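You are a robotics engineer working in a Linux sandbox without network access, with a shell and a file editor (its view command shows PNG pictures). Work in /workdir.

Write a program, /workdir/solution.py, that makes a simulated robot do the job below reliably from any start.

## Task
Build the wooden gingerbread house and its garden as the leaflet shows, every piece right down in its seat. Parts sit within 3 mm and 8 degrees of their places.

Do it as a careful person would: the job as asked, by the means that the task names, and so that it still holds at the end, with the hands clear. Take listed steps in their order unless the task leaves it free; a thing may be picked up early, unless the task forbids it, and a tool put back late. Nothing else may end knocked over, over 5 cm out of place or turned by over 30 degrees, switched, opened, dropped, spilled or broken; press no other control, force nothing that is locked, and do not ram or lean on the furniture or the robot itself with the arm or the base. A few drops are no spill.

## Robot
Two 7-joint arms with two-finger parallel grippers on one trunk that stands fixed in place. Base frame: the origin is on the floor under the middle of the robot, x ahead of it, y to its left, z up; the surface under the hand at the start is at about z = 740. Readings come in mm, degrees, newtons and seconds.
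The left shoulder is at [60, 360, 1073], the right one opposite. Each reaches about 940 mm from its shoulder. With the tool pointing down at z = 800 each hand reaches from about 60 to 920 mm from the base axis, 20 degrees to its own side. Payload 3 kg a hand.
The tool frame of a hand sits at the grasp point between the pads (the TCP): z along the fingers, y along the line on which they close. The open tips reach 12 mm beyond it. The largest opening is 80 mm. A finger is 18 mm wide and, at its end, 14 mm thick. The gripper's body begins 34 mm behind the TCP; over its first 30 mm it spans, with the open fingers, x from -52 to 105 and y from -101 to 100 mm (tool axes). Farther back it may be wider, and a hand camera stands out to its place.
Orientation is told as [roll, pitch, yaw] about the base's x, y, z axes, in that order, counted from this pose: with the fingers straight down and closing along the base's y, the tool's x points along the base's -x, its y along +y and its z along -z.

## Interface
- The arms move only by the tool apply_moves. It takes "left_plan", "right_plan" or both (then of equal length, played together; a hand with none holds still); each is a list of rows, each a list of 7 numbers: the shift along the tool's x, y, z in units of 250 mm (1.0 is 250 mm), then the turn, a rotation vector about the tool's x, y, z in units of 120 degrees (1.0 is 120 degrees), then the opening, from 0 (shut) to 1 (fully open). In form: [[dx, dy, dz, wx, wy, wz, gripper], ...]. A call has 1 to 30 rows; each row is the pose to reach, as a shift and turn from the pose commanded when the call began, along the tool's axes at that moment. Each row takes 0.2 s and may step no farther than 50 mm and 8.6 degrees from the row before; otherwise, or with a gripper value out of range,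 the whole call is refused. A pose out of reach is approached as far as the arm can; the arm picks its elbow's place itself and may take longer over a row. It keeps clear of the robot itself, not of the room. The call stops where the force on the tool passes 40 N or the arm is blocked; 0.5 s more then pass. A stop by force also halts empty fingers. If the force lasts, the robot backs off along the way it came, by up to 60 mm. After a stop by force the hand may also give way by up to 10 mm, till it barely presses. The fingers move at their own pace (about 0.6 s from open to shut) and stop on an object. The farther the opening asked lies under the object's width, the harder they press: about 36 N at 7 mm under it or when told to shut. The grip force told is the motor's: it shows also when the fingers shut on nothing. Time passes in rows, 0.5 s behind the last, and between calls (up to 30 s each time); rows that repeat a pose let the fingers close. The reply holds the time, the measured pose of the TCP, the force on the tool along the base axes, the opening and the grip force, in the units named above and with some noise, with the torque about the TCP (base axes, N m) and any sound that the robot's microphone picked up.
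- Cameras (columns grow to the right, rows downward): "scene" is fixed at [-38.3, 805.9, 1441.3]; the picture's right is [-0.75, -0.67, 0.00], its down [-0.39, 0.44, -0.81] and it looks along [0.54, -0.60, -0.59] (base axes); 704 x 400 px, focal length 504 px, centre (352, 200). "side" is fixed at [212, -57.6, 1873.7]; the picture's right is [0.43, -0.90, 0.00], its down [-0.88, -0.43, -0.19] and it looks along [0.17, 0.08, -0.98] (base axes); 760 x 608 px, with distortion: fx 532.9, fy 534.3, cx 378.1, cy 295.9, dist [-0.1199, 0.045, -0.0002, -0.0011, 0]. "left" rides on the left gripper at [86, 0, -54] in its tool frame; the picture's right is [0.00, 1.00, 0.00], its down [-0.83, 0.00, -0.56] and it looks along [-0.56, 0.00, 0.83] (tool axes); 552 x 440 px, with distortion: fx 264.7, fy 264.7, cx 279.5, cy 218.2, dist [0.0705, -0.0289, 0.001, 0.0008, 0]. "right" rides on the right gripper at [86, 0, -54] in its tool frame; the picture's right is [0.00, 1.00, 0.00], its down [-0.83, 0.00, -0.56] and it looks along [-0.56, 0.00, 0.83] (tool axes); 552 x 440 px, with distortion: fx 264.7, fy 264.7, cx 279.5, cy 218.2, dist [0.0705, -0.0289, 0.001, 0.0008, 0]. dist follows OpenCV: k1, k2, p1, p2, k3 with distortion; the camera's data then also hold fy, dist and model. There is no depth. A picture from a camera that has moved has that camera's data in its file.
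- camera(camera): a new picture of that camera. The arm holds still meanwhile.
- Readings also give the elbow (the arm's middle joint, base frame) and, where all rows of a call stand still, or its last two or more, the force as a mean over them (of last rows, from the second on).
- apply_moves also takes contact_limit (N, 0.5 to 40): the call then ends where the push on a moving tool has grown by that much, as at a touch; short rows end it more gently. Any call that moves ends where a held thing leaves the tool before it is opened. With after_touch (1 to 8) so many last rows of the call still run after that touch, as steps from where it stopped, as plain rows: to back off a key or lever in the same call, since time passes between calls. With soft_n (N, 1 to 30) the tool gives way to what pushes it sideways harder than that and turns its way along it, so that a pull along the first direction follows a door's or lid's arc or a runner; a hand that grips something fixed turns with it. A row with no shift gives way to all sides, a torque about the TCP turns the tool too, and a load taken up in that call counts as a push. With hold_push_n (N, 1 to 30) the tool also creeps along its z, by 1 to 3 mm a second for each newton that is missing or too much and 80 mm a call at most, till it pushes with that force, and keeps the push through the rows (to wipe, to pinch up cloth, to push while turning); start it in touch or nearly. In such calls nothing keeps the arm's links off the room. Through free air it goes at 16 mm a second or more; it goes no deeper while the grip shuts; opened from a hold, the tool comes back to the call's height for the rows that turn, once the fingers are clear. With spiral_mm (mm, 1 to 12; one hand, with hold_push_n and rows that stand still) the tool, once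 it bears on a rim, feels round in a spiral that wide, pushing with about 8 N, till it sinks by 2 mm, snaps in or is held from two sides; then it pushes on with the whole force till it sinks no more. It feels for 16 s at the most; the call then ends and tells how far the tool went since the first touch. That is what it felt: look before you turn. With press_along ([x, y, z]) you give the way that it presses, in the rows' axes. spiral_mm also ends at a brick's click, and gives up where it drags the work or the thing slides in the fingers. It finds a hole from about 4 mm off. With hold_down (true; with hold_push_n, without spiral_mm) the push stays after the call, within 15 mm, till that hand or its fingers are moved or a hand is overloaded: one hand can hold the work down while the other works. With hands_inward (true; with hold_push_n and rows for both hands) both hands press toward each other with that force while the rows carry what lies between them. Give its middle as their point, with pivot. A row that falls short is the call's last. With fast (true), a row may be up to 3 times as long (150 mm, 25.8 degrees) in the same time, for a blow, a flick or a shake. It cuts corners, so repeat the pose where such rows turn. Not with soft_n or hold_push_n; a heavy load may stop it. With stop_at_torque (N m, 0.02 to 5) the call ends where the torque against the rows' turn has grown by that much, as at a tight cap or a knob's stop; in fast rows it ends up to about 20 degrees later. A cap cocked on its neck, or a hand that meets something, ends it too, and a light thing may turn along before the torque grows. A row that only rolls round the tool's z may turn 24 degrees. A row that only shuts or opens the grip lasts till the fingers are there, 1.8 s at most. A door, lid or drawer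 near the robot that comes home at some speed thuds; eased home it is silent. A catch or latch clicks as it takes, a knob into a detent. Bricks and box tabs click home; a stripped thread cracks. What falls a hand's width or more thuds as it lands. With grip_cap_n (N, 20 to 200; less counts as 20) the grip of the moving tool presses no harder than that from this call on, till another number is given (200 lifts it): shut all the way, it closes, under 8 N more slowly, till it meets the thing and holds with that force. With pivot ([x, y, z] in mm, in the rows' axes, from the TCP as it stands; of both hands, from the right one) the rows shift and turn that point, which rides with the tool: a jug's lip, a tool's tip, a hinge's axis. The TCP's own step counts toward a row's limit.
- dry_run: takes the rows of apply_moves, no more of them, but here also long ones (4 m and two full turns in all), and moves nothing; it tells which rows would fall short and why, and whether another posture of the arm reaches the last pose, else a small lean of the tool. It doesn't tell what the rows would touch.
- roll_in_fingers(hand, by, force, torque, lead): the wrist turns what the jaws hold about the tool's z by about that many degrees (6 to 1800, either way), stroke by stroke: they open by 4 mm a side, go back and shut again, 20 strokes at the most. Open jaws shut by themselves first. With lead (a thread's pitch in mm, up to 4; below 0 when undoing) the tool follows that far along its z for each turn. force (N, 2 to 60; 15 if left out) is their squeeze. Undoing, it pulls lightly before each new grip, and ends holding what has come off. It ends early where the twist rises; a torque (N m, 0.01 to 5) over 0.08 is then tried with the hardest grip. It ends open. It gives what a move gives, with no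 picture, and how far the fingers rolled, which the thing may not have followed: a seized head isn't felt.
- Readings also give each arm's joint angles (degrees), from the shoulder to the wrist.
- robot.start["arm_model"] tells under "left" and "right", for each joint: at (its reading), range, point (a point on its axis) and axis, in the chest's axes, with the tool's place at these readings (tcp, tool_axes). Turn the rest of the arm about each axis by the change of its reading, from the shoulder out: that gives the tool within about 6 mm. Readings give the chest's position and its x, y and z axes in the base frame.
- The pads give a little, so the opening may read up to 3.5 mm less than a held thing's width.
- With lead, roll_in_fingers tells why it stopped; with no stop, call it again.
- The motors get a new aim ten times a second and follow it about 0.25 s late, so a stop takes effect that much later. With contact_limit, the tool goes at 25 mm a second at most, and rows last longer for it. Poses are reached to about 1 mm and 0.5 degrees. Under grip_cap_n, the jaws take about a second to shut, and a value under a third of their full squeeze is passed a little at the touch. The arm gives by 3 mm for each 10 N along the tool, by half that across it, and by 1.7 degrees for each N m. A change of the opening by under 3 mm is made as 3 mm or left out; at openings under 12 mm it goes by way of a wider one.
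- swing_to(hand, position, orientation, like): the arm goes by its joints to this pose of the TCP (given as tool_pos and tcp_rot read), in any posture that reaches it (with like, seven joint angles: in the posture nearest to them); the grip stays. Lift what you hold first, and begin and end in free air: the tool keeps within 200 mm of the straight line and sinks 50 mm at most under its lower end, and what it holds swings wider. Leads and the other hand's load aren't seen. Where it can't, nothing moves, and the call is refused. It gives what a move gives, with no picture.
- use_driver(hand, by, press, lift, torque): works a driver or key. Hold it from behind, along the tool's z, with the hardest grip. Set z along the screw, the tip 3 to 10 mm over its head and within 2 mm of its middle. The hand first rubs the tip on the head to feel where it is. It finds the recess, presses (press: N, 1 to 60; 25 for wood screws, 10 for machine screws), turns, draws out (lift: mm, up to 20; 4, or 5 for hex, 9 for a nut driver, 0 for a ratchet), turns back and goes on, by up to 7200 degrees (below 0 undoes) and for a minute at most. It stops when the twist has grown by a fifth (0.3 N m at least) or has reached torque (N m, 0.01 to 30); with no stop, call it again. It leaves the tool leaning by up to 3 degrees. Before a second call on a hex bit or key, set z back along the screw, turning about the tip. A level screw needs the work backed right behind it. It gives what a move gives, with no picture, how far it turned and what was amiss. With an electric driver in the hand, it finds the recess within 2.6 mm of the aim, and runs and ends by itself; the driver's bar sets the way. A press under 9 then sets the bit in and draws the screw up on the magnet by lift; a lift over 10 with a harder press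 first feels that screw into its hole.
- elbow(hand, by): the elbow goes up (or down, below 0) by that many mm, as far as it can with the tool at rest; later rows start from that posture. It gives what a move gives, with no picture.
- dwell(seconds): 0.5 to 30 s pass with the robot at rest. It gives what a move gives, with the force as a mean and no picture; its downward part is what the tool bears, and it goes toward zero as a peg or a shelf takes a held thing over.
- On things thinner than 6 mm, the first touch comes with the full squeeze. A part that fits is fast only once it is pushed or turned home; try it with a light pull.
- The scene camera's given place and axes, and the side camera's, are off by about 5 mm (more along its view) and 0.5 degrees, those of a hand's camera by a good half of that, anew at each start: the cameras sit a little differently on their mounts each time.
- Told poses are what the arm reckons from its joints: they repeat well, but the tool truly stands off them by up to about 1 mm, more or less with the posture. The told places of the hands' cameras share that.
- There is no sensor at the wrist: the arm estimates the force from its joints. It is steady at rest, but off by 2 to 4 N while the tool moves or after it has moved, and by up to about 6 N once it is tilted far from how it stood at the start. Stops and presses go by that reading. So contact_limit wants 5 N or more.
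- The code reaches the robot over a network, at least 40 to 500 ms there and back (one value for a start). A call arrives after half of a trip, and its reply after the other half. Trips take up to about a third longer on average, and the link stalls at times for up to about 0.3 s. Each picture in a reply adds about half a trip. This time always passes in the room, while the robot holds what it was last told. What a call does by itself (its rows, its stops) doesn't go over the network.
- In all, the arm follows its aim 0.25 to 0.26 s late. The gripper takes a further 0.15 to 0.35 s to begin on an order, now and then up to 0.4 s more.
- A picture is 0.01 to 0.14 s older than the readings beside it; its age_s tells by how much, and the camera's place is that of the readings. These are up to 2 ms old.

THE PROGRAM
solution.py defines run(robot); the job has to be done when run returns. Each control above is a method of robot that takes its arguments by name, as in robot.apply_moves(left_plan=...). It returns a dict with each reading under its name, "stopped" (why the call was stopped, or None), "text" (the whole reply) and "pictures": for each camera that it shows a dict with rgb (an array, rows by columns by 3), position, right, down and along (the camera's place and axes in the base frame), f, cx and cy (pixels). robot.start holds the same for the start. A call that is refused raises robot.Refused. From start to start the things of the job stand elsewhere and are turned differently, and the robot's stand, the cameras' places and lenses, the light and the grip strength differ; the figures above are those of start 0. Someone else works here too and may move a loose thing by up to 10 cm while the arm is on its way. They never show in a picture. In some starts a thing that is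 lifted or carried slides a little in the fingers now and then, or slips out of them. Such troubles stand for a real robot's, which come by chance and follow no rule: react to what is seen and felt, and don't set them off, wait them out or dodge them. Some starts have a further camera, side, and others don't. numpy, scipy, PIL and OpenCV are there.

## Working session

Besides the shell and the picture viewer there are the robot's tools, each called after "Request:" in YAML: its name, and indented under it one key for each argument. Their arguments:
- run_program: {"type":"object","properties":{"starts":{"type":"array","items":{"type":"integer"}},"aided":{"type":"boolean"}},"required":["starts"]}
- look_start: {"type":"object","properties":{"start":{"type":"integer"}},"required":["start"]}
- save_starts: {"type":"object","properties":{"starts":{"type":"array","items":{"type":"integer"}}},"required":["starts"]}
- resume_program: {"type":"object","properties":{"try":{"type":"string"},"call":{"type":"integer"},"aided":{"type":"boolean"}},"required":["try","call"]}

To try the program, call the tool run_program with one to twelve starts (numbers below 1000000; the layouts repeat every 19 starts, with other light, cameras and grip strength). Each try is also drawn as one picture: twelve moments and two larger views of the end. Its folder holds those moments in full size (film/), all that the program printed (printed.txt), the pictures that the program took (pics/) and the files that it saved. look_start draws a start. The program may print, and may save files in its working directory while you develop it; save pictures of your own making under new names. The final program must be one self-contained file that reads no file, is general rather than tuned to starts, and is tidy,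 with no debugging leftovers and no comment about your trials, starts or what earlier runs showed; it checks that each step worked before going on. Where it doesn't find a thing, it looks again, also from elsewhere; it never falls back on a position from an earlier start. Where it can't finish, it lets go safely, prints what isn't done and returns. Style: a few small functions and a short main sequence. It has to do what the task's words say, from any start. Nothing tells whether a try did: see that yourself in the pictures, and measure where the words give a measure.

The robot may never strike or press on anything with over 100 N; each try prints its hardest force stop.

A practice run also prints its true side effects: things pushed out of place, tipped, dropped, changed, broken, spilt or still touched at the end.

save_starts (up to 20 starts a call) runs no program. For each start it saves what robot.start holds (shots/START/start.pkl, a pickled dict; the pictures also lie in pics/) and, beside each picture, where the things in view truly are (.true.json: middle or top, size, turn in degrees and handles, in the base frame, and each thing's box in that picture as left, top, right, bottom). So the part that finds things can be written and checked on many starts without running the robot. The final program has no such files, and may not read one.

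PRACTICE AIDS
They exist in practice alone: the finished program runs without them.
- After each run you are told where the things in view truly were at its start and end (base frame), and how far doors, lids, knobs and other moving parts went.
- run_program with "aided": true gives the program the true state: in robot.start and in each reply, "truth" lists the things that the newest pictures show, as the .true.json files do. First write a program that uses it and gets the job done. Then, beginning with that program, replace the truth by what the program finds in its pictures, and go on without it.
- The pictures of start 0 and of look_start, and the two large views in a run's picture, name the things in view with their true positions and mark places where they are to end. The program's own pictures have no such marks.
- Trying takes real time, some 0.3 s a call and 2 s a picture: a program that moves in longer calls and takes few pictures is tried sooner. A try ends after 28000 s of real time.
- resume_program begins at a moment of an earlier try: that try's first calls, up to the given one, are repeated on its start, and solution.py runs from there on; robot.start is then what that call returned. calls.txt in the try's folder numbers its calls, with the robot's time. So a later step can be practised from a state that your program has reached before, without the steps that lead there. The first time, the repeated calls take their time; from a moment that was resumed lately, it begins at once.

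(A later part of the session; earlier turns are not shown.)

```bash
cd /workdir/dev; cat p4_arm.py p5_plan.py
```

```text
# ---------------------------------------------------------------- the arms

class Chain:
    """The joints of an arm, for telling beforehand what it can reach."""

    def __init__(self, model, chest):
        self.at, self.limits = np.array(model['at']), np.array(model['range'])
        self.points, self.axes = apply(chest, np.array(model['point'])), unit(np.array(model['axis']) @ chest[:3, :3].T)
        self.tool = chest @ pose(model['tcp'], Rotation.from_matrix(np.transpose(model['tool_axes'])).as_matrix())
        back, inward = -self.axes[0, 2] * self.axes[4], self.axes[0, 2] * self.axes[5]
        self.forearm = pose(self.points[5], Rotation.align_vectors([back, inward], [X, Z])[0].as_matrix())
        self.limits[3, 0] = 30          # beyond this the elbow turns over

    def forward(self, joints):
        """The tool's poses at many sets of joint angles, and their Jacobians."""
        frames, lines = np.tile(pose(), (len(joints), 1, 1)), []
        for point, axis, angles in zip(self.points, self.axes, (joints - self.at).T):
            lines.append((frames[:, :3, :3] @ point + frames[:, :3, 3], frames[:, :3, :3] @ axis))
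            step = np.tile(pose(), (len(joints), 1, 1))
            step[:, :3, :3] = Rotation.from_rotvec(angles[:, None] * axis, degrees=True).as_matrix()
            step[:, :3, 3] = point - step[:, :3, :3] @ point
            frames = frames @ step
        frames = frames @ self.tool
        return frames, np.stack([np.c_[np.radians(np.cross(axis, frames[:, :3, 3] - point)), 4 * axis]
                                 for point, axis in lines], axis=2)

    def wrist(self, tool, joints):
        """The pose of the forearm's end with the tool at this pose."""
        for k in (6, 5):
            tool = tool @ inverse(self.tool) @ shift(*self.points[k]) @ turn(self.axes[k], self.at[k] - joints[k]) \
                @ shift(*-self.points[k]) @ self.tool
        return tool @ inverse(self.tool) @ self.forearm

    def solve(self, targets):
        """Joint angles for many poses, and how many degrees each set keeps from the limits (below 0: out of reach)."""
        joints, margins = self._descend(targets, 0)
        tight = np.flatnonzero(margins < 10)
        if len(tight):
            others, room = self._descend(targets[tight], 55)
            better = room > margins[tight] + 3
            joints[tight[better]], margins[tight[better]] = others[better], room[better]
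        return joints, margins

    def alike(self, joints, near):
        """The shoulder has two sets of angles for each posture; gives the usable one that is nearer to those."""
        other = joints * (1, -1, 1, 1, 1, 1, 1) - np.copysign(180, joints) * (1, 0, 1, 0, 0, 0, 0)
        usable = (np.abs(other) < self.limits[:, 1] - 12)[:3].all()
        return other if usable and np.linalg.norm(other - near) < np.linalg.norm(joints - near) else joints

    def _descend(self, targets, swing):
        """Solves with the elbow up and swung out by about that angle."""
        bearing = np.degrees(np.arctan2(*(targets[:, :2, 3] - self.points[0, :2]).T[::-1]))
        yaw = np.degrees(np.arctan2(-targets[:, 0, 1], targets[:, 1, 1]))
        easy = np.tile([0.7 * swing, 25 + 0.3 * swing, -swing, 100, 0.4 * swing, 55, 0], (len(targets), 1))
        easy[:, 0] += self.axes[0, 2] * bearing
        easy[:, 6] = (-self.axes[0, 2] * (yaw - bearing) + 225) % 360 - 225
        joints = easy.copy()
        for pull in np.r_[np.full(18, 0.2), np.zeros(8)]:
            frames, jacobians = self.forward(joints)
            turns = Rotation.from_matrix(targets[:, :3, :3] @ frames[:, :3, :3].transpose(0, 2, 1))
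            errors = np.c_[targets[:, :3, 3] - frames[:, :3, 3], 4 * turns.as_rotvec(degrees=True)]
            roomy = np.clip(joints, self.limits[:, 0] + 25, self.limits[:, 1] - 25)
            drift = pull * ((easy - joints) * [0, 0, 0.6, 0, 0.2, 0, 0] + 3 * (roomy - joints))
            rest = errors - dot(jacobians, drift[:, None])
            gains = np.linalg.solve(jacobians @ jacobians.transpose(0, 2, 1) + 0.2 * np.eye(6), rest[..., None])
            joints = np.clip(joints + np.clip(drift + (gains * jacobians).sum(1), -12, 12), *self.limits.T)
        margins = np.minimum(joints - self.limits[:, 0], self.limits[:, 1] - joints).min(1)
        return joints, np.where(np.linalg.norm(errors, axis=1) < 1, margins, -1)


def interpolated(poses, step):
    """Poses along these, at most step mm and 7.5 degrees apart, without the first."""
    result = []
    for start, end in zip(poses, poses[1:]):
        six = twist(inverse(start) @ end)
        count = int(max(np.linalg.norm(six[:3]) / step, np.linalg.norm(six[3:]) / 7.5)) + 1
        result += [start @ untwist(six * (k + 1) / count) for k in range(count)]
    return result


class Hand:
    """One arm with its gripper and its camera."""

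    def __init__(self, robot, side):
        self.robot, self.side, self.sign = robot, side, 1 if side == 'left' else -1
        chest = pose(robot.start['chest position'], np.transpose(robot.start['chest axes']))
        self.chain = Chain(robot.start['arm_model'][side], chest)
        self.mount, self.tint, self.offset, self.bias = MOUNT, np.zeros(2), pose(), pose()
        self.opening, self.load, self.grip = OPEN, None, None
        self.hold, self.doubt = None, 0     # the load's pose in the hand, and how far that may be off
        self.read(robot.start)

    def read(self, reply, step=None):
        """Takes in the readings after a call that was to make this step; tells whether it ran to its end.

        Rows count from the commanded pose, about which the readings scatter; so a running mean tracks that pose.
        """
        rotation = Rotation.from_euler('xyz', reply[self.side + '_tcp_rot'], degrees=True).as_matrix()
        self.reading = pose(reply[self.side + '_tool_pos'], rotation) @ DOWN
        self.width, self.joints = reply[self.side + '_width'], np.array(reply[self.side + '_joint angles'])
        miss = twist(inverse(self.reading) @ self.commanded @ step) if step is not None else np.full(6, 9)
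        self.stopped = reply['stopped'] or 'the arm leant on something' * ('leant on' in reply['text'])
        ended = not self.stopped and np.abs(miss).max() < 4
        doubt = self.gain + 0.08 + (np.linalg.norm(twist(step) * (1, 1, 1, 4, 4, 4)) / 150) ** 2 if ended else 1e6
        self.gain, self.commanded = doubt / (doubt + 1), self.reading @ untwist(miss / (doubt + 1))
        if self.load and (self.width < 2 or 'left the tool' in self.stopped):
            raise Slip(f'the {self.load.kind} slipped out of the fingers')
        return ended

    @property
    def frame(self):
        return self.offset @ self.reading @ self.bias

    @property
    def aim(self):
        return self.offset @ self.commanded @ self.bias

    @property
    def bodies(self):
        return [(shape, self.frame @ frame) for shape, frame in hand_bodies(self.width)]

    def look(self):
        view = View(self.robot.camera(camera=self.side)['pictures'][self.side], self)
        self.bias = inverse(self.offset @ self.reading) @ view.tool
        return view

    def plan(self, poses):
        rows = [np.zeros(6)]
        for target in poses:
            row = twist(inverse(self.aim) @ target)
            either_way = row[3:], row[3:] - 360 * unit(row[3:])
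            row[3:] = min(either_way, key=lambda turns: np.linalg.norm(turns - rows[-1][3:]))
            rows.append(row)
        units = np.repeat([250, 120], 3)
        return {self.side + '_plan': [[*map(float, row / units), self.opening / OPEN] for row in rows[1:]]}

    def reaches(self, poses):
        try:
            return 'fall short' not in self.robot.dry_run(**self.plan(poses))['text']
        except self.robot.Refused:
            return False

    def send(self, poses, **options):
        try:
            return self.robot.apply_moves(**self.plan(poses), **options)
        except self.robot.Refused as refusal:
            raise Trouble(f'a move was refused ({refusal})') from refusal

    def move(self, *poses, step=40, **options):
        """Goes through the poses; tells whether nothing stopped it."""
        poses = interpolated([self.aim, *poses], step)
        return all(self.read(self.send(rows, **options), inverse(self.aim) @ rows[-1])
                   for rows in [poses[k:k + 22] for k in range(0, len(poses), 22)])

    def slide(self, vector, step, limit):
        """Shifts the hand, till the force on it grows by the limit; tells whether it went all the way."""
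        return self.move(shift(*vector) @ self.aim, step=step, contact_limit=limit)

    def press(self, direction, **options):
        """Presses steadily in this direction for a second, or for as long as a spiral search takes."""
        along = (direction @ self.frame[:3, :3]).tolist()
        self.read(self.send([self.aim] * 5, hold_push_n=10, press_along=along, **options))

    def set_opening(self, opening):
        self.opening = min(opening, OPEN)
        self.move(self.aim, self.aim)

    def swing(self, end):
        """Goes by the joints to this pose and into the arm's easy posture, unless it is nearly there."""
        easy, told = self.chain.solve(end[None])[0][0], inverse(self.offset) @ end @ inverse(self.bias)
        if np.abs(self.joints - easy).max() > 25:
            angles = Rotation.from_matrix((told @ DOWN)[:3, :3]).as_euler('xyz', degrees=True)
            with contextlib.suppress(self.robot.Refused):
                self.read(self.robot.swing_to(hand=self.side, position=told[:3, 3].tolist(),
                                              orientation=angles.tolist(), like=easy.tolist()))


# ---------------------------------------------------------------- things and grips

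class Thing:
    """A deck, a part or a place for a part, with its pose relative to whatever carries it."""

    def __init__(self, kind, local, carrier=None, depth=0.0):
        self.kind, self.shape, self.local, self.carrier = kind, SHAPES[kind], local, carrier
        self.depth = depth          # of a place: how far a part sinks into it
        self.place = None           # of a part: the place that it is in
        self.urgent = False         # of a part: others have been taken down to get at it
        self.misses = 0             # of a part: how often the fingers failed to get it

    @property
    def frame(self):
        return self.carrier.frame @ self.local if self.carrier else self.local

    @property
    def middle(self):
        return apply(self.frame, self.shape.middle)

    def put(self, frame, carrier):
        self.carrier, self.local = carrier, inverse(carrier.frame) @ frame if carrier else frame

    @property
    def way_out(self):
        """The direction in which a part leaves this place, or the place that it is in."""
        return unit((self.place or self).frame[:3, 2] + Z) if (self.place or self).depth else Z


def nearest_twin(kind, frame, reference):
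    """Of the poses in which a part looks the same, the one that is turned least from the reference."""
    twins = [frame @ twin for twin in SYMMETRIES[kind]]
    return max(twins, key=lambda twin: np.trace(twin[:3, :3].T @ reference[:3, :3]))


@dataclasses.dataclass(eq=False)
class Grip:
    frame: np.ndarray           # the tool's pose in the part's frame
    width: float
    cost: float = 0.0
    play: float = 0.25          # degrees by which the part may lean between the pads


SPARE = 8.0                     # by which the fingers open wider than a part
SHORT = 3.0                     # by which a part may be let fall into a spare hole
ROUGH = 20.0                    # the play of a grip in which the part's pose is not known


def upright_grips(width, z, tilts, xs=(0,), yaw=0, floor=-99, play=0.25, cost=0):
    """Grips on an upright part, tilted about the line on which the fingers close; the tips stay above the floor."""
    result = []
    for x, tilt in itertools.product(xs, tilts):
        tips = 12 * np.cos(np.radians(tilt)) + 9.3 * abs(np.sin(np.radians(tilt)))
        frame = turn(Z, yaw) @ shift(x, 0, max(z, floor + 1.5 + tips)) @ turn(Y, tilt) @ DOWN
        result.append(Grip(frame, width, cost + (x / 20) ** 2, play))
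    return result


LEANS = (-50, -40, -25, -10, 0, 10, 25, 40, 50)
TILTS = (-50, -40, -33, -28, -15, 0, 15, 30, 40, 45, 49, 55, 62)
UPRIGHT_GRIPS = {
    'post': upright_grips(20, 59, LEANS),
    'wall': upright_grips(6, 81, (-35, -25, -15, 0, 15, 25, 35), (-26, -13, 0, 13, 26)),
    'gable': upright_grips(6, 108, LEANS[1:-1]) + upright_grips(6, 104, LEANS[1:-1], (-24, 24)),
    'beam': upright_grips(14, 13, LEANS[1:-1], (-20, 0, 20), 90) + upright_grips(14, 13, LEANS, (-40, 40), 90),
    'roof': [grip for yaw in range(0, 180, 30)
             for grip in upright_grips(18, 0, range(-30, 31, 15), yaw=yaw, floor=6, play=2)],
    'chimney': upright_grips(24, 30, LEANS),
    'lollipop': upright_grips(10, 67, LEANS),
    'gumdrop': upright_grips(18, 0, (-43, -40, -37, -20, 0, 20, 40, 55), floor=0),
    'fence': upright_grips(56, 18, LEANS, yaw=90) + upright_grips(6, 22, LEANS)
    + upright_grips(56, 29, range(-35, 36, 7), yaw=90, cost=3)}


def pinches(axis, width, *points):
    """Lines on which the fingers can close on a part, each as (point, direction, width), with their twins."""
    lines = [(np.array(point, float), np.array(axis, float)) for point in points]
    lines += [(point * (-1, -1, 1), axis * (-1, -1, 1)) for point, axis in lines if point[0] or point[1]]
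    return [(point, axis, width) for point, axis in lines]


PINCHES = {
    'post': pinches(Y, 20, (0, 0, 59), (0, 0, 35), (0, 0, 12)),
    'wall': pinches(Y, 6, (0, 0, 77), (28, 0, 77), (30, 0, 43), (28, 0, 10), (0, 0, 10))
    + pinches(X, 79, (0, 0, 72), (0, 0, 43), (0, 0, 15)),
    'gable': pinches(Y, 6, (0, 0, 108), (24, 0, 104), (50, 0, 86), (76, 0, 79), (39, 0, 36), (38, 0, 10), (0, 0, 10))
    + pinches(Z, 14, (82, 0, 79)),
    'beam': pinches(X, 14, (0, 0, 10), (0, 40, 10)) + pinches(Z, 26, (0, 0, 7), (0, 25, 7)),
    'roof': [pinch for yaw in range(0, 180, 30) for pinch in pinches(turn(Z, yaw)[:3, 0], 18, (0, 0, 17))]
    + pinches(X, 60, (0, 0, -3), (0, 25, -3)) + pinches(Z, 6, (0, 52, 3), (30, 52, 3), (-30, 52, 3))
    + pinches(Z, 12, (24, 25, 0), (24, -25, 0)),
    'chimney': pinches(Y, 24, (0, 0, 29)) + pinches(Y, 20, (0, 0, 12)) + pinches(Y, 7, (0, 0, -7))
    + pinches(Z, 46, (0, 0, 12)),
    'lollipop': pinches(Y, 10, (0, 0, 65)) + pinches(X, 34, (0, 0, 62)) + pinches(X, 7, (0, 0, 25))
    + pinches(Y, 7, (0, 0, 25)),
    'gumdrop': pinches(Y, 18, (0, 0, 7), (0, 0, 12)) + pinches(Y, 8, (0, 0, -10)) + pinches(Z, 32, (0, 0, 4)),
    'fence': pinches(Y, 6, (0, 0, 14), (18, 0, 14)) + pinches(X, 56, (0, 0, 18), (0, 0, 8))}


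@functools.cache
def fingers(opening):
    return Solids([apply(frame, hull.points) for frame in finger_frames(opening) for hull in FINGER.hulls])


def pinch_poses(line, toward):
    """The two poses of the tool that close on this line and point as nearly as they can toward that direction."""
< truncated lines 284-412 >
... @ turn(Y, pitch) @ DOWN
    return shift(*(point - apply(tool @ MOUNT, distance * Z))) @ tool


# ---------------------------------------------------------------- planning how a part gets to its place

Way = collections.namedtuple('Way', 'cost twin out')    # twin turns the part's frame for a grip; out is where to leave
Leg = collections.namedtuple('Leg', 'cost hand grip start place end taker drags', defaults=[None, False])
HEIGHTS = (0, 10, 25, 45, 70, 100)


class Access:
    """Rates the ways in which open fingers can come to a part at a place, and leave it."""

    def __init__(self, site, place, solids):
        self.site, self.place = site, place
        self.room, self.near = Room(solids), Room([*solids, (place.shape, place.frame)])
        self.loose = place in site.things and not place.place
        self.frames = shift(z=SHORT * (place in site.stores)) @ place.frame @ np.array(SYMMETRIES[place.kind])
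        self.cases, self.best_way, self.snags = map(functools.cache, (self._cases, self._best_way, self._snags))

    def _cases(self, grip):
        """For each twin of the part with which this grip keeps the hand above ground, its number and the tool."""
        tools = self.frames[:1 if grip.play == ROUGH else None] @ grip.frame
        corners = np.r_[PALM.corners, fingers(grip.width + SPARE).corners] @ tools[:, :3, :3].transpose(0, 2, 1)
        corners += tools[:, None, :3, 3]
        heights = corners[..., 2] - self.site.level_at(corners.reshape(-1, 3)).reshape(len(tools), -1)
        wrists = tools[:, 2, 3] - 207 * tools[:, 2, 2]
        free = (heights.min(1) > 0.7) & (tools[:, 2, 2] < 0.1) & (wrists > TABLE_Z + 110)
        return [(grip, number, tools[number]) for number in np.flatnonzero(free)]

    def _snags(self, out):
        frames = [shift(*height * np.array(out)) @ self.place.frame for height in HEIGHTS[2:]]
        return min(self.room.clearance(self.place.shape, frame, 1) for frame in frames) < -1.5

    def _best_way(self, grip, number):
        tool, margin, ways = self.frames[number] @ grip.frame, self.site.margin, []
        failures = sum(np.abs(twist(inverse(tool) @ failed)).max() < 9 for failed in self.site.failures)
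        for extra, out in ((0, self.place.way_out), (0.5, -tool[:3, 2]))[:1 + (self.loose and tool[2, 2] > -0.98)]:
            cost = self.near.crowding([backed(tool, height, out) for height in HEIGHTS], grip.width, margin)
            if cost < np.inf and not slides_off(tool, out):
                lifted = [shift(*height * out) @ tool for height in HEIGHTS]
                cost = max(cost, self.room.crowding(lifted, grip.width, margin))
            cost += extra + 8 * (cost < np.inf and self.loose and self.snags(tuple(out.round(1))))
            ways.append(Way(cost + 4 * failures, SYMMETRIES[self.place.kind][number], out))
        return min(ways, key=lambda way: way.cost)


def ways_to_hold(site, place, holds, solids):
    """For each of these pairs of a hand and a grip, the best way to hold a part at this place, if there is one."""
    access, result = Access(site, place, solids), {}
    for hand in site.hands:
        cases = [case for holder, grip in holds if holder is hand for case in access.cases(grip)]
        if not cases:
            continue
        tools = np.array([tool for _, _, tool in cases])
        joints, margins = hand.chain.solve(tools)
        costs = (np.degrees(np.arccos(np.minimum(-tools[:, 2, 2], 1))) / 30) ** 2 + strain(margins)
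        for k in np.argsort(costs):
            grip, number, tool = cases[k]
            least = result[hand, grip].cost if (hand, grip) in result else np.inf
            if costs[k] < least and costs[k] + (way := access.best_way(grip, number)).cost < least:
                gap = access.room.clearance(WRIST, hand.chain.wrist(tool, joints[k]), 40)
                cost = costs[k] + way.cost + ((40 - gap) / 12) ** 2
                if gap > 4 + site.margin and cost < least:
                    result[hand, grip] = way._replace(cost=cost)
    return result


def ways_to_pick(site, part, solids, rough=False):
    if part.carrier in site.hands:
        held = dataclasses.replace(part.carrier.grip, frame=inverse(part.local), cost=0)
        return {(part.carrier, held): Way(0, pose(), Z)} if rough or held.play < ROUGH else {}
    grips = UPRIGHT_GRIPS[part.kind] if part.frame[2, 2] > 0.5 else []
    if not part.place:
        room = Room([*solids, (part.shape, part.frame)])
        if rough:
            grips = rough_grips(part, room, site.decks['board'].frame)
        else:
            grips = grips + fitted_grips(part.kind, part.frame, room)
    return ways_to_hold(site, part, list(itertools.product(site.hands, grips)), solids)


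def spare_holes(site, kind):
    return [place for place in site.stores if place.kind == kind and site.is_empty(place)]


def steady_rests(kind):
    return [rest for rest in RESTS[kind] if rest[2, 2] > 0.9] if kind == 'roof' else \
        [rest for rest in RESTS[kind] if abs(rest[2, 2]) < 0.5 or rest[2, 2] > 0.9 and kind == 'beam']


def lowered(shape, frame, points):
    """The shape turned as in this pose, over the origin and with the lowest of these points at z = 0."""
    frame = pose(rotation=frame[:3, :3]) @ shift(*-shape.middle)
    return shift(z=-apply(frame, points)[:, 2].min()) @ frame


def spare_spots(site, kind, rests, solids, count):
    """Poses just above free spots of the table, in which a part rests in one of these ways; the roomiest first."""
    room, spots = Room(solids), []
    for x, y in RANDOM.uniform((site.bounds[0, 0] + 40, -550), (700, 550), (80 * count, 2)):
        frame = shift(x, y, TABLE_Z + 2) @ turn(Z, RANDOM.uniform(0, 360)) @ rests[RANDOM.integers(len(rests))]
        if len(spots) < 3 * count and site.on_table(apply(frame, SHAPES[kind].corners), 35).all():
            if room.clearance(SHAPES[kind], shift(z=18) @ frame, 20) >= 19.9:
                spots.append((room.clearance(SHAPES[kind], shift(z=60) @ frame, 62), Thing(kind, frame)))
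    return [spot for _, spot in sorted(spots, key=lambda pair: -pair[0])[:count]]


def hands_apart(giver, taker):
    """Tells whether two hands with these grips can come to a part and leave it without touching each other."""
    other = inverse(giver.frame) @ taker.frame
    if np.linalg.norm(other[:3, 3]) < 22 or other[2, 2] > 0.3:
        return False
    room = Room([(shape, shift(z=1500) @ frame) for shape, frame in hand_bodies(giver.width + SPARE)])
    return all(room.clearance(solids, shift(z=1500 + leave) @ other @ shift(z=-come)) > gap
               for come, leave in ((0, 0), (30, 0), (70, 0), (0, 30), (0, 70))
               for solids, gap in ((PALM, 14), (fingers(taker.width + SPARE), 5)))


def meeting(room, giver, giver_grip, taker, taker_grip, shape):
    """A pose in the air at which both hands reach a part with these grips, and its cost."""
    count = 3000
    frames = placed(Rotation.random(count, RANDOM).as_matrix(), np.tile(shape.middle, (count, 1)),
                    RANDOM.uniform((380, -200, 900), (640, 200, 1080), (count, 3)))
    ends = [(hand, frames @ grip.frame) for hand, grip in ((giver, giver_grip), (taker, taker_grip))]
    costs = sum(4 * np.maximum(tools[:, 2, 2] + 0.5, 0) ** 2 + 4 * np.maximum(hand.sign * tools[:, 1, 2] + 0.4, 0) ** 2
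                for hand, tools in ends) + (frames[:, 2, 3] - 900) / 100
    picks = np.argsort(costs)[:120]
    costs = costs[picks] + sum(strain(hand.chain.solve(tools[picks] @ shift(z=-40))[1] - 5) for hand, tools in ends)
    for cost, k in sorted(zip(costs, picks))[:30]:
        bodies = [(shape, frames[k])] + [(PALM, tools[k] @ shift(z=-back)) for _, tools in ends for back in (0, 80)]
        if cost < np.inf and all(room.clearance(*body, 40) >= 40 for body in bodies):
            if all(room.clearance(WRIST, hand.chain.wrist(tools[k], hand.chain.solve(tools[k][None])[0][0]), 30) >= 30
                   for hand, tools in ends):
                return frames[k], cost
    return None, np.inf


def handovers(part, start, onward, solids, count=5):
    """Legs at whose end the other hand takes the part."""
    pairs = [(way.cost + grip.cost + cost + 10, hand, grip, way, taker,
              Grip(twin @ taken.frame, taken.width, 0, taken.play))
             for (hand, grip), way in start.items() for (taker, taken), cost in onward.items() if taker is not hand
             for twin in SYMMETRIES[part.kind][::len(SYMMETRIES[part.kind]) // 5 + 1]]
    pairs.sort(key=lambda pair: pair[0] + 3 * (pair[2].frame[:3, 2] @ pair[5].frame[:3, 2]))
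    room, legs, possible = Room(solids), [], (pair for pair in pairs[:4000] if hands_apart(pair[2], pair[5]))
    for cost, hand, grip, way, taker, taken in itertools.islice(possible, 3 * count):
        frame, extra = meeting(room, hand, grip, taker, taken, part.shape) if len(legs) < count else (None, np.inf)
        if frame is not None:
            legs.append(Leg(cost + extra, hand, grip, way, Thing(part.kind, frame), Way(0, pose(), Z), (taker, taken)))
    return legs


def plan(site, part, goal):
    """The first leg of the easiest way to the goal: direct, or by a spare hole, a free spot or the other hand."""
    solids, kind = site.solids(part), part.kind
    start, onward, legs = ways_to_pick(site, part, solids), {}, []
    detour = 16 if kind in PLATES else 6        # the rack's slots are tight and have no lead-in

    def consider(place, grips):
        ways = ways_to_hold(site, place, {*start, *onward, *itertools.product(site.hands, grips)}, solids)
        exits = [ways[hold].cost + onward[hold] for hold in ways if hold in onward]
        beyond = 0 if place is goal else detour + min(exits, default=np.inf)
        for (hand, grip), way in ways.items() if beyond < np.inf else ():
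            cost = way.cost + grip.cost + beyond
            onward[hand, grip] = min(cost, onward.get((hand, grip), np.inf))
            if (hand, grip) in start:
                legs.append(Leg(cost + start[hand, grip].cost, hand, grip, start[hand, grip], place, way))

    holes = [place for place in spare_holes(site, kind) if place is not goal]
    for places, grips, margin in (([goal], UPRIGHT_GRIPS[kind], 10), (holes, UPRIGHT_GRIPS[kind], 22),
                                  ([goal, *holes[:2]], usual_grips(kind), 22)):
        for place in places if start else ():
            consider(place, grips)
        if not onward:
            return None
        if leg := first_in_reach(site, part, legs, min(onward.values()) + margin):
            return leg
    for place in spare_spots(site, kind, steady_rests(kind), solids, 24):
        if len({leg.place for leg in legs if not leg.place.depth}) < 4:
            consider(place, [])
    return first_in_reach(site, part, legs + handovers(part, start, onward, solids), np.inf)


def plan_away(site, part, holes=True):
    """A leg that takes a part to a spare hole or a free spot; failing all else in a rough grip, turned as it is."""
    solids, kind = site.solids(part), part.kind
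    anyhow = [[lowered(part.shape, part.frame, part.shape.corners)]] * (not part.place)
    if part.carrier in site.hands:
        tips = apply(inverse(part.local), fingers(OPEN).corners)
        anyhow.append([lowered(part.shape, DOWN @ part.local, np.r_[part.shape.corners, tips])])
    for rough in (False, True)[:1 if part.place else 2]:
        start = ways_to_pick(site, part, solids, rough)
        start = dict(sorted(start.items(), key=lambda item: item[1].cost + item[0][1].cost)[:40])
        for rests in ([None] * holes + [steady_rests(kind)]) * (not rough) + anyhow if start else ():
            places = spare_spots(site, kind, rests, solids, 10) if rests else spare_holes(site, kind)
            legs = [Leg(start[hand, grip].cost + grip.cost + way.cost, hand, grip, start[hand, grip], place, way)
                    for place in places for (hand, grip), way in ways_to_hold(site, place, start, solids).items()]
            if leg := first_in_reach(site, part, legs, np.inf):
                return leg
    return None


def drag_spots(site, part, room):
    """Spots nearby to which a lying plate can be dragged without meeting anything; the nearest first."""
    centre, moves = pose(part.middle), RANDOM.normal(size=(500, 6)) * (60, 60, 0, 0, 0, 30)
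    for six in sorted(moves[np.abs(moves[:, 5]) < 65], key=np.linalg.norm):
        path = [centre @ untwist(share * six) @ inverse(centre) @ part.frame for share in np.linspace(0.1, 1, 8)]
        middle = part.middle + six[:3]
        end = rested(part.shape, path[-1], site.level_at(middle[None])[0])
        if site.on_table(middle, 60) and end[2, 3] < middle[2] + 2 \
                and all(room.clearance(part.shape, shift(z=2.5) @ frame, 1) > 0 for frame in [end, *path]):
            yield Thing(part.kind, end)


def plan_drag(site, part):
    """A leg that drags a lying plate, under two fingertips, to a spot where it can be gripped."""
    solids, up = site.solids(part), part.frame[:3, 1] * np.sign(part.frame[2, 1])
    if part.kind not in PLATES or part.carrier or up[2] < 0.85:
        return None
    face = inverse(part.frame) @ pose(part.middle + 3 * up, Rotation.align_vectors([up], [Z])[0].as_matrix())
    grips = [Grip(face @ grip.frame, grip.width, 0, ROUGH) for yaw in range(0, 360, 20)
             for grip in upright_grips(24, 0, (-25, 0, 25, 40), yaw=yaw, floor=1)]
    start, legs = ways_to_hold(site, part, list(itertools.product(site.hands, grips)), solids), []
    for number, spot in enumerate(itertools.islice(drag_spots(site, part, Room(solids)), 60 if start else 0)):
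        if len({leg.place for leg in legs}) > 5:
            break
        onward = [way.cost + grip.cost for (_, grip), way in ways_to_pick(site, spot, solids).items()]
        for hold, way in ways_to_hold(site, spot, start, solids).items() if onward else ():
            cost = start[hold].cost + way.cost + 2 * min(onward) + number / 6
            legs.append(Leg(cost, *hold, start[hold], spot, way, drags=True))
    return first_in_reach(site, part, legs, np.inf)


def first_in_reach(site, part, legs, limit):
    """The cheapest leg under the limit that the robot says it can follow; the others tried are taken off the list."""
    legs.sort(key=lambda leg: leg.cost)
    for leg in [leg for leg in legs[:25] if leg.cost < limit]:
        hand, poses, room = leg.hand, [], Room(site.solids(part))
        site.park(site.other(hand))
        stops = (part, leg.start, None), (leg.place, leg.end, (part.shape, inverse(leg.grip.frame)))
        for place, way, load in stops[part.carrier is hand:]:
            tool = place.frame @ way.twin @ leg.grip.frame
            above = shift(*(max(place.depth, 25) + 55) * way.out) @ tool
            poses += sampled(route(hand, room, above, load, poses[-1] if poses else None)[:-1]) + [tool, above]
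        if hand.reaches(poses):
            return leg
        del legs[0]
    return None
```

```bash
cd /workdir/dev; cat p6_site.py
```

```text
# ---------------------------------------------------------------- keeping track of the table

SURVEY = [      # the left hand's views of the table: x, y, yaw and pitch
    (510, 60, 0, 22), (660, 130, -20, 25), (630, 420, 0, 30), (430, 280, 0, 30), (500, 520, 0, 22)]
AROUND = [      # its views of a point: distance, yaw and pitch
    (300, -80, 30), (260, -130, 25), (280, -40, 5), (280, 60, 30), (250, 30, 40), (250, 0, 10)]
DEPTHS = {**dict.fromkeys(SEATS, 12), 'wall': 70, 'gable': 70, 'beam': 8, 'roof': 9.5, 'chimney': 11}
STAND_INS = {'lollipop': 'chimney', 'chimney': 'lollipop'}      # parts with the same peg
MARGINS = (2.5, 0, -3)                  # kept round the palm's rough model: as a rule, and where nothing else will do
LEVEL = [3, 3, 0.5, 0.1, 0.1, 3]        # how far a thing that rests on a level top may be off: shifts and turns
SEATED = [0.6, 0.6, 0.3, 0.7, 0.7, 2]   # the same for a part in its place,
RAISED = [0.5, 0.5, 2.5, 1, 1, 2]       # for one that may not be right down,
LEANING = [1.5, 1.5, 1.5, 2, 2, 2]      # for one that leans on something,
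FREE = [4, 4, 4, 8, 8, 8]               # and for one that has only just been found


class Site:
    """The two hands and all that is known to be on the table."""

    def __init__(self, robot):
        self.hands = [Hand(robot, side) for side in ('left', 'right')]
        self.things, self.decks, self.bounds = [], {}, None
        self.seats, self.stores = [], []        # the places where parts belong, and those where they can wait
        self.lost, self.failures = [], []       # parts to be looked for, and poses of the tool that did not work
        self.margin = MARGINS[0]

    def around(self, *without):
        """The things, less these and what they carry."""
        return [t for t in self.things if t not in without and t.carrier not in without]

    def solids(self, *without):
        return [(t.shape, t.frame) for t in self.around(*without)]

    def places(self, kind):
        return [place for place in self.stores + self.seats if place.kind == kind]

    def part_in(self, place):
        return next((t for t in self.things if t.place is place), None)

    def is_empty(self, place):
        return all(np.linalg.norm((t.frame - place.frame)[:3, 3]) > 5 for t in self.things if t.kind in SEATS)

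    def other(self, hand):
        return self.hands[hand is self.hands[0]]

    def by_nearness(self, point):
        return sorted(self.hands, key=lambda hand: -hand.sign * point[1])

    def on_table(self, points, border):
        return ((points[..., :2] > self.bounds[0] + border) & (points[..., :2] < self.bounds[1] - border)).all(-1)

    def level_at(self, points):
        """The height of the table or the deck under each point."""
        levels = np.full(len(points), TABLE_Z)
        for deck in self.decks.values():
            levels[over(deck, points)] = TABLE_Z + DECK
        return levels

    # ------------------------------------------------------------ getting about

    def go(self, hand, end):
        room, load = Room(self.solids(hand) + self.other(hand).bodies), hand.load and (hand.load.shape, hand.load.local)
        for _ in range(2):
            poses = route(hand, room, end, load)
            if not hand.reaches(sampled(poses, 24)):
                line = route(hand, room, end, load, straight=True)
                poses = line if hand.reaches(sampled(line, 24)) else poses
                note('  route', 'straight' if poses is line else 'short')  #D
            if hand.move(*poses):
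                return
            if hand.stopped:
                break
        raise Trouble(f'the {hand.side} hand was stopped on its way')

    def park(self, hand):
        """Takes the hand out of the way and unwinds its arm; where the joints bar the way, from high above."""
        end = shift(400, 540 * hand.sign, 1080) @ DOWN
        if np.linalg.norm(hand.frame[:3, 3] - end[:3, 3]) < 20:
            return
        try:
            self.go(hand, end)
        except Trouble as trouble:
            if hand.stopped or isinstance(trouble, Slip):
                raise
            hand.slide((0, 0, 1150 - hand.frame[2, 3]), 20, 20)
        if hand.frame[2, 3] > 1060:
            hand.swing(end)

    def travel(self, hand, end, beyond=None):
        """Brings the hand to a pose, with the other one out of the way; checks that the arm can go on to beyond."""
        self.park(self.other(hand))
        try:
            self.go(hand, end)
            if beyond is not None and not self.can_go_on(hand, beyond):
                self.park(hand)
                raise Trouble(f'the {hand.side} arm has no room to go on')
        except Trouble as trouble:
            self.failures += [beyond] * 2 * (beyond is not None and not isinstance(trouble, Slip))
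            raise

    def can_go_on(self, hand, end):
        forearm = Room(self.solids(hand)).clearance(WRIST, hand.chain.wrist(end, hand.joints))
        return forearm >= 0 and hand.reaches(interpolated([hand.aim, end], 15))

    def look_from(self, hand, choices):
        """For each list of poses, takes a picture from the first that the hand can take up freely."""
        room, views = Room(self.solids()), []
        for tools in choices:
            for tool, joints, margin in zip(tools, *hand.chain.solve(np.array(tools))):
                bodies = (PALM, tool), (fingers(OPEN), tool), (WRIST, hand.chain.wrist(tool, joints))
                if margin > 5 and min(room.clearance(*body, 40) for body in bodies) >= 30:
                    hand.opening = OPEN
                    self.travel(hand, tool)
                    views.append(hand.look())
                    break
        return views

    def overview(self, hand, offset=(0, 0)):
        aside = shift(*offset)
        return self.look_from(hand, [[aside @ viewpoint((x, y * hand.sign, TABLE_Z), 400, yaw * hand.sign, pitch)]
                                     for x, y, yaw, pitch in SURVEY])

    def circle_views(self, hand, point, scale=1.0):
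        return self.look_from(hand, [[viewpoint(point, scale * distance + more, yaw * hand.sign, pitch)
                                      for more in (0, 50, 100)] for distance, yaw, pitch in AROUND])

    # ------------------------------------------------------------ finding things

    def search(self, kind, shape, views, without=(), near=None, reach=140, tumbled=False, hints=()):
        """The likeliest pose in which the views show such a thing, or None."""
        others, count = self.solids(*without), int(2500 / len(views) ** 0.5)
        evidence = [Evidence(view, others) for view in views]

        def possible(frames, level=None):
            middles = frames[:, :3, :3] @ shape.middle + frames[:, :3, 3]
            keep = self.on_table(middles, -10) & (kind in FIXTURES or level is None or self.level_at(middles) == level)
            keep &= near is None or np.linalg.norm((middles - near)[:, :2], axis=1) < reach
            return list(frames[keep & (kind != 'leaflet' or frames[:, 0, 1] > 0.8)])

        def judged(frame, spread):
            frame, share = fit(shape, frame, views, spread, others=others)
            likely = kind in FIXTURES or share > 0.45 and self.could_lie(kind, frame, without)
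            score = likely * share * likeness(shape, frame[None], evidence, 200)[0]
            return frame, score * (0.93 if spread is FREE else 1), spread

        levels = [TABLE_Z] if kind in FIXTURES else [TABLE_Z, TABLE_Z + DECK]
        frames = [frame for level, rest, shown in itertools.product(levels, RESTS[kind], evidence)
                  for frame in possible(resting_guesses(shape, shift(z=level) @ rest, shown, count), level)]
        frames = frames and climb(shape, np.array(frames), evidence, [2 + shape.radius / 12] * 2 + [0, 0, 0, 5])
        results = [judged(frame, LEVEL) for frame in frames[:5]] + [judged(frame, FREE) for frame in hints]
        if tumbled:
            frames = [frame for shown in evidence for frame in possible(tumbled_guesses(shape, shown, 8 * count))]
            frames = frames and climb(shape, np.array(frames), evidence, [3 + shape.radius / 15] * 3 + [9] * 3, 90, 14)
            results += [judged(frame, FREE) for frame in frames[:6]]
            results += [judged(place.frame, RAISED) for place in self.places(kind) if self.is_empty(place)]
        if not results:
            return None
        frame, _, spread = best(results)
        results += [judged(frame @ shift(*shape.middle) @ turn(axis, 180) @ shift(*-shape.middle), spread)
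                    for axis in (X, Y, Z) if kind != 'leaflet' and (spread is FREE or abs(frame[2, :3] @ axis) > 0.99)]
        frame, score, _ = best(results)
        note('search', kind, [(apply(f, shape.middle).round(), round(f[2, 2], 2), round(c, 2)) for f, c, _ in sorted(results, key=lambda r: -r[1])[:4]], views=views, show=[(shape, frame)], others=others)  #D
        return frame if score > (0.25 if kind in FIXTURES else 0.35) else None

    def could_lie(self, kind, frame, without):
        """Tells whether a part at this pose touches something without being far inside it."""
        middle = apply(frame, SHAPES[kind].middle)
        if any(t.kind == kind and np.linalg.norm(t.middle - middle) < 10 for t in self.around(*without)):
            return False
        sunk = any(np.linalg.norm((place.frame - frame)[:3, 3]) < 16 for place in self.places(kind))
        return sunk or -7 < Room(self.solids(*without)).clearance(SHAPES[kind], frame) < 5

    def discover(self, kind, views, **options):
        """Adds a part that the views show and that is not known yet."""
        frame = self.search(kind, SHAPES[kind], views, **options)
        if frame is not None:
            self.things.append(Thing(kind, frame))
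            self.lodge(self.things[-1])
        return frame is not None

    def lodge(self, part):
        """Notes the place that a part is right down in, if there is one."""
        part.place = None
        for place in self.places(part.kind):
            if not self.part_in(place) and is_down(part.kind, unsunk(part.frame, place), seat_pose(self, place)):
                part.place = place
        part.put(unsunk(part.frame, part.place), part.place and part.place.carrier)

    def rounds(self, near):
        """Sets of views from round a point, and then from all over the table."""
        views = []
        for hand in self.by_nearness(near):
            views = views + self.circle_views(hand, near * (1, 1, 0) + (TABLE_Z + DECK) * Z)
            yield views
        for offset in ((0, 0), (90, 60), (-70, -60)):
            yield sum((self.overview(hand, offset) for hand in self.hands), [])

    def find(self, kind, near):
        """Looks for a part till it is found, and makes sure of it from close by."""
        for views in filter(None, self.rounds(near)):
            self.verify(views)
            frame = self.search(kind, SHAPES[kind], views, tumbled=True)
            if frame is not None:
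                point = apply(frame, SHAPES[kind].middle)
                close = self.circle_views(self.by_nearness(point)[0], point, 0.6 + SHAPES[kind].radius / 300)
                self.follow_decks(close)
                close += views * (len(close) < 3)
                if self.discover(kind, close, near=point, reach=60, tumbled=True, hints=[frame]):
                    return True
        return False

    def lose(self, part):
        part.put(part.frame, None)
        self.things.remove(part)
        self.lost.append(part)

    def take_stock(self):
        while self.lost and not any(hand.load for hand in self.hands):
            self.find(self.lost[0].kind, self.lost[0].middle)
            self.lost.pop(0)

    # ------------------------------------------------------------ the first look round

    def survey(self):
        """Finds the decks and the leaflet, gauges both cameras on the board, and finds the loose parts."""
        views = {hand: self.overview(hand) for hand in self.hands}
        for hand in self.hands:
            find_pads(hand, views[hand])
        self.bounds = table_bounds(sum(views.values(), []))
        for kind in FIXTURES:
            self.add_fixture(kind, sum(views.values(), []))
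        self.gauge_cameras(views)
        seen = sum(views.values(), [])
        self.follow_decks(seen)
        leaflet = next(t for t in self.things if t.kind == 'leaflet')
        self.refit(leaflet, seen, LEVEL, rested(leaflet.shape, leaflet.frame, TABLE_Z))
        for kind in ('roof', 'beam', 'chimney', 'gumdrop'):
            self.lost += [Thing(kind, self.decks['board'].frame) for _ in SEATS[kind] if not self.discover(kind, seen)]

    def add_fixture(self, kind, views):
        shape = Assembly([(SHAPES[name], seat) for name, seat in [(kind, pose()), *STOCK.get(kind, [])]])
        frame = self.search(kind, shape, views)
        if frame is None:
            frame = self.search(kind, shape, sum((self.overview(hand, (-60, 0)) for hand in self.hands), []))
        if frame is None:
            raise Trouble(f'the {kind} is not to be found')
        thing = Thing(kind, frame)
        self.things.append(thing)
        if kind not in STOCK:
            return
        self.decks[kind] = thing
        for name, seats in {'board': SEATS, 'tray': TRAY_SEATS, 'rack': RACK_SEATS}[kind].items():
            for seat in seats:
                place = Thing(name, seat, thing, 13 if kind == 'rack' else DEPTHS[name])
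                (self.seats if kind == 'board' else self.stores).append(place)
                if name in STAND_INS and (kind, name) != ('board', 'chimney'):
                    self.stores.append(Thing(STAND_INS[name], seat, thing, DEPTHS[STAND_INS[name]]))
                if any(seat is stocked for _, stocked in STOCK[kind]):
                    self.things.append(Thing(name, seat, thing))
                    self.things[-1].place = place

    def gauge_cameras(self, views):
        """Finds where each camera sits on its hand, and shifts each arm's frame so that both agree on the board."""
        board, found = self.decks['board'], {}
        for hand in self.hands[::-1]:
            views[hand] += self.circle_views(hand, board.middle)
            found[hand] = calibrate(hand, views[hand], board.shape, board.local)
            board.local = rested(board.shape, found[hand], TABLE_Z)
        for hand in self.hands:
            hand.offset = shift(*(board.frame - found[hand])[:3, 3])
            for view in views[hand]:
                view.tool = hand.offset @ view.tool
            note('mount', hand.side, twist(hand.mount @ inverse(MOUNT)), hand.offset[:3, 3], hand.tint)  #D

    # ------------------------------------------------------------ measuring known things

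    def follow(self, deck, views, *without):
        """Measures a deck anew, together with the parts in it."""
        stock = [(t.shape, t.local) for t in self.around(*without) if t.carrier is deck]
        whole = Assembly([(deck.shape, pose()), *stock])
        others, guess = self.solids(deck), rested(deck.shape, deck.frame, TABLE_Z)
        frame, share = fit(whole, guess, views, LEVEL, others=others)
        note('follow', deck.kind, twist(inverse(deck.frame) @ frame), share, views=views, show=[(whole, frame)], others=others)  #D
        if share < 0.6:
            guesses = [guess @ shift(*aside) for aside in circle(0, 0, 6, 6)]
            guesses += [self.search(deck.kind, whole, views, [deck], deck.middle)] if share < 0.45 else []
            refits = [fit(whole, start, views, LEVEL, others=others) for start in guesses if start is not None]
            if best(refits)[1] > share + 0.12:
                frame, share = best(refits)
                note('REFOLLOW', deck.kind, twist(inverse(deck.frame) @ frame), share, views=views, show=[(whole, frame)], others=others)  #D
        if share < 0.3:
            raise Trouble(f'the {deck.kind} is not where it was')
        deck.local = frame

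    def follow_decks(self, views):
        for deck in self.decks.values():
            if sum(view.shows(deck.middle[None], fingers=False)[0] for view in views) > 1:
                with contextlib.suppress(Trouble):
                    self.follow(deck, views)

    def focus(self, place, views):
        """Measures a deck more finely near this place, by the holes round it."""
        deck = place.carrier
        others = [(t.shape, t.frame) for t in self.things if t is not deck]
        deck.local, _ = fit(deck.shape.marks_near(place.local[:3, 3], 45), deck.frame, views,
                            [1.5, 1.5, 1, 0.05, 0.05, 0.2], place.frame, others, (3, 3, 2, 1.5, 1.5))

    def refit(self, part, views, spread, guess=None):
        """Measures a part anew; gives the share of its edges that were found."""
        others = self.solids(part) + (part.carrier.bodies if part.carrier in self.hands else [])
        frame, share = fit(part.shape, part.frame if guess is None else guess, views, spread, others=others)
        note('refit', part.kind, twist(inverse(part.frame) @ frame), share, views=views, show=[(part.shape, frame)], others=others)  #D
        if share > 0.3:
            part.put(unsunk(frame, part.place), part.carrier)
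        return share

    def refit_placed(self, part, views):
        """Measures a part that is down in a place, where it may lean as far as its play allows."""
        known, seat = part.frame, nearest_twin(part.kind, seat_pose(self, part.place), part.frame)
        share = self.refit(part, views, SEATED, seat)
        if share < 0.65:
            leans = np.r_[circle(0, 0, 1.7, 4), circle(0, 0, 3.4, 8)]
            leaning = [known] + [seat @ turn((*lean, 0), 1) for lean in leans]
            guess, better = best(fit(part.shape, guess, views, SEATED, others=self.solids(part)) for guess in leaning)
            if better > share + 0.1:
                return self.refit(part, views, SEATED, guess)
        return share

    def refit_loose(self, part, views):
        part.local = shift(z=max(TABLE_Z - apply(part.frame, part.shape.corners)[:, 2].min(), 0)) @ part.frame
        rest = rested(part.shape, part.frame, self.level_at(part.middle[None])[0])
        resting = np.abs(apply(rest, part.shape.corners) - apply(part.frame, part.shape.corners)).max() < 2.5
        return self.refit(part, views, LEVEL, rest) if resting else self.refit(part, views, LEANING)

    def locate(self, part, views):
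        """Measures a part before it is gripped; notes it as lost if it is gone."""
        if part.carrier in self.hands:
            self.refit(part, views, LEANING)
            return
        if part.place:
            self.follow(part.carrier, views)
        share = self.refit_placed(part, views) if part.place else self.refit_loose(part, views)
        least = 0.55 if part.kind in PLATES and not part.place else 0.4
        if share < least + 0.1 and not part.place:
            frame = self.search(part.kind, part.shape, views, [part], part.middle, hints=[part.frame])
            if frame is not None and fit(part.shape, frame, views, LEVEL, others=self.solids(part))[1] > share + 0.1:
                part.local = nearest_twin(part.kind, frame, part.frame)
                share = self.refit_loose(part, views)
        if share < least:
            self.lose(part)
            raise Trouble(f'the {part.kind} is not where it was')

    def verify(self, views):
        """Checks that the parts which these views show well are still where they were; notes the others as lost."""
        self.follow_decks(views)
        for part in [t for t in self.things if t.kind in SEATS and (t.place or t).depth < 20]:
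            showing = [view for view in views if shows_well(view, part, self.solids(part))]
            if len(showing) > 1:
                share = self.refit(part, showing, RAISED) if part.place else self.refit_loose(part, showing)
                if share < 0.3 or part.place and not is_down(part.kind, part.frame, seat_pose(self, part.place)):
                    self.lose(part)


def shows_well(view, part, others):
    if np.linalg.norm(view.camera[:3, 3] - part.middle) >= 380:
        return False
    facing = facing_edges(part.shape, part.frame, view)
    return len(visible_edges(part.shape, part.frame, view, others)) > 0.4 * len(facing)


def over(deck, points):
    """Tells which points lie over a deck."""
    return deck.shape.distances(apply(inverse(deck.frame), points) * (1, 1, 0) - 0.5 * Z)[:, 0] < 0


def rested(shape, frame, level):
    """The pose nearest to this one in which the shape rests on a top at that level."""
    rest = shape.resting(-frame[2, :3])
    rotation = frame[:3, :3] @ rest[:3, :3].T
    rest = turn(Z, np.degrees(np.arctan2(rotation[1, 0] - rotation[0, 1], rotation[0, 0] + rotation[1, 1]))) @ rest
    return shift(*(apply(frame, shape.middle) - apply(rest, shape.middle))[:2], level) @ rest


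def unsunk(frame, place):
    """Raises a measured pose that lies a little deeper than the place allows, as it may in a view from above."""
    sunk = place.frame[2, 3] - frame[2, 3] if place else 0
    return shift(z=sunk * (0 < sunk < 8)) @ frame


def is_down(kind, frame, seat):
    """Tells whether a part is right down in a seat; pegs and grooves leave no room to be down and yet off to a side."""
    error = twist(inverse(nearest_twin(kind, seat, frame)) @ frame)
    aside = 1 if kind in ('beam', 'roof') else 0.5
    return np.linalg.norm(error[:3] * (aside, aside, 1)) < 2.4 and np.linalg.norm(error[3:]) < 7


def bearers_of(site, place):
    kind = {'beam': 'gable', 'roof': 'gable', 'chimney': 'beam'}.get(place.kind) if place in site.seats else None
    return [part for part in site.things if part.kind == kind and part.place in site.seats]


def seat_pose(site, place):
    """Where a part has to go: the beam, the roof and the chimney follow the parts that bear them."""
    bearers = bearers_of(site, place)
    if not bearers:
        return place.frame
    top = (120 if bearers[0].kind == 'gable' else 20) * Z
    offsets = [apply(part.frame, top) - apply(part.place.frame, top) for part in bearers]
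    middle = shift(*np.mean(offsets, axis=0)[:2])
    if len(bearers) == 1:
        return middle @ place.frame
    line = bearers[0].place.middle - bearers[1].place.middle
    yaw = np.degrees(np.cross(line, offsets[0] - offsets[1])[2] / (line @ line))
    centre = (bearers[0].place.middle + bearers[1].place.middle) / 2
    return middle @ shift(*centre) @ turn(Z, yaw) @ shift(*-centre) @ place.frame
```

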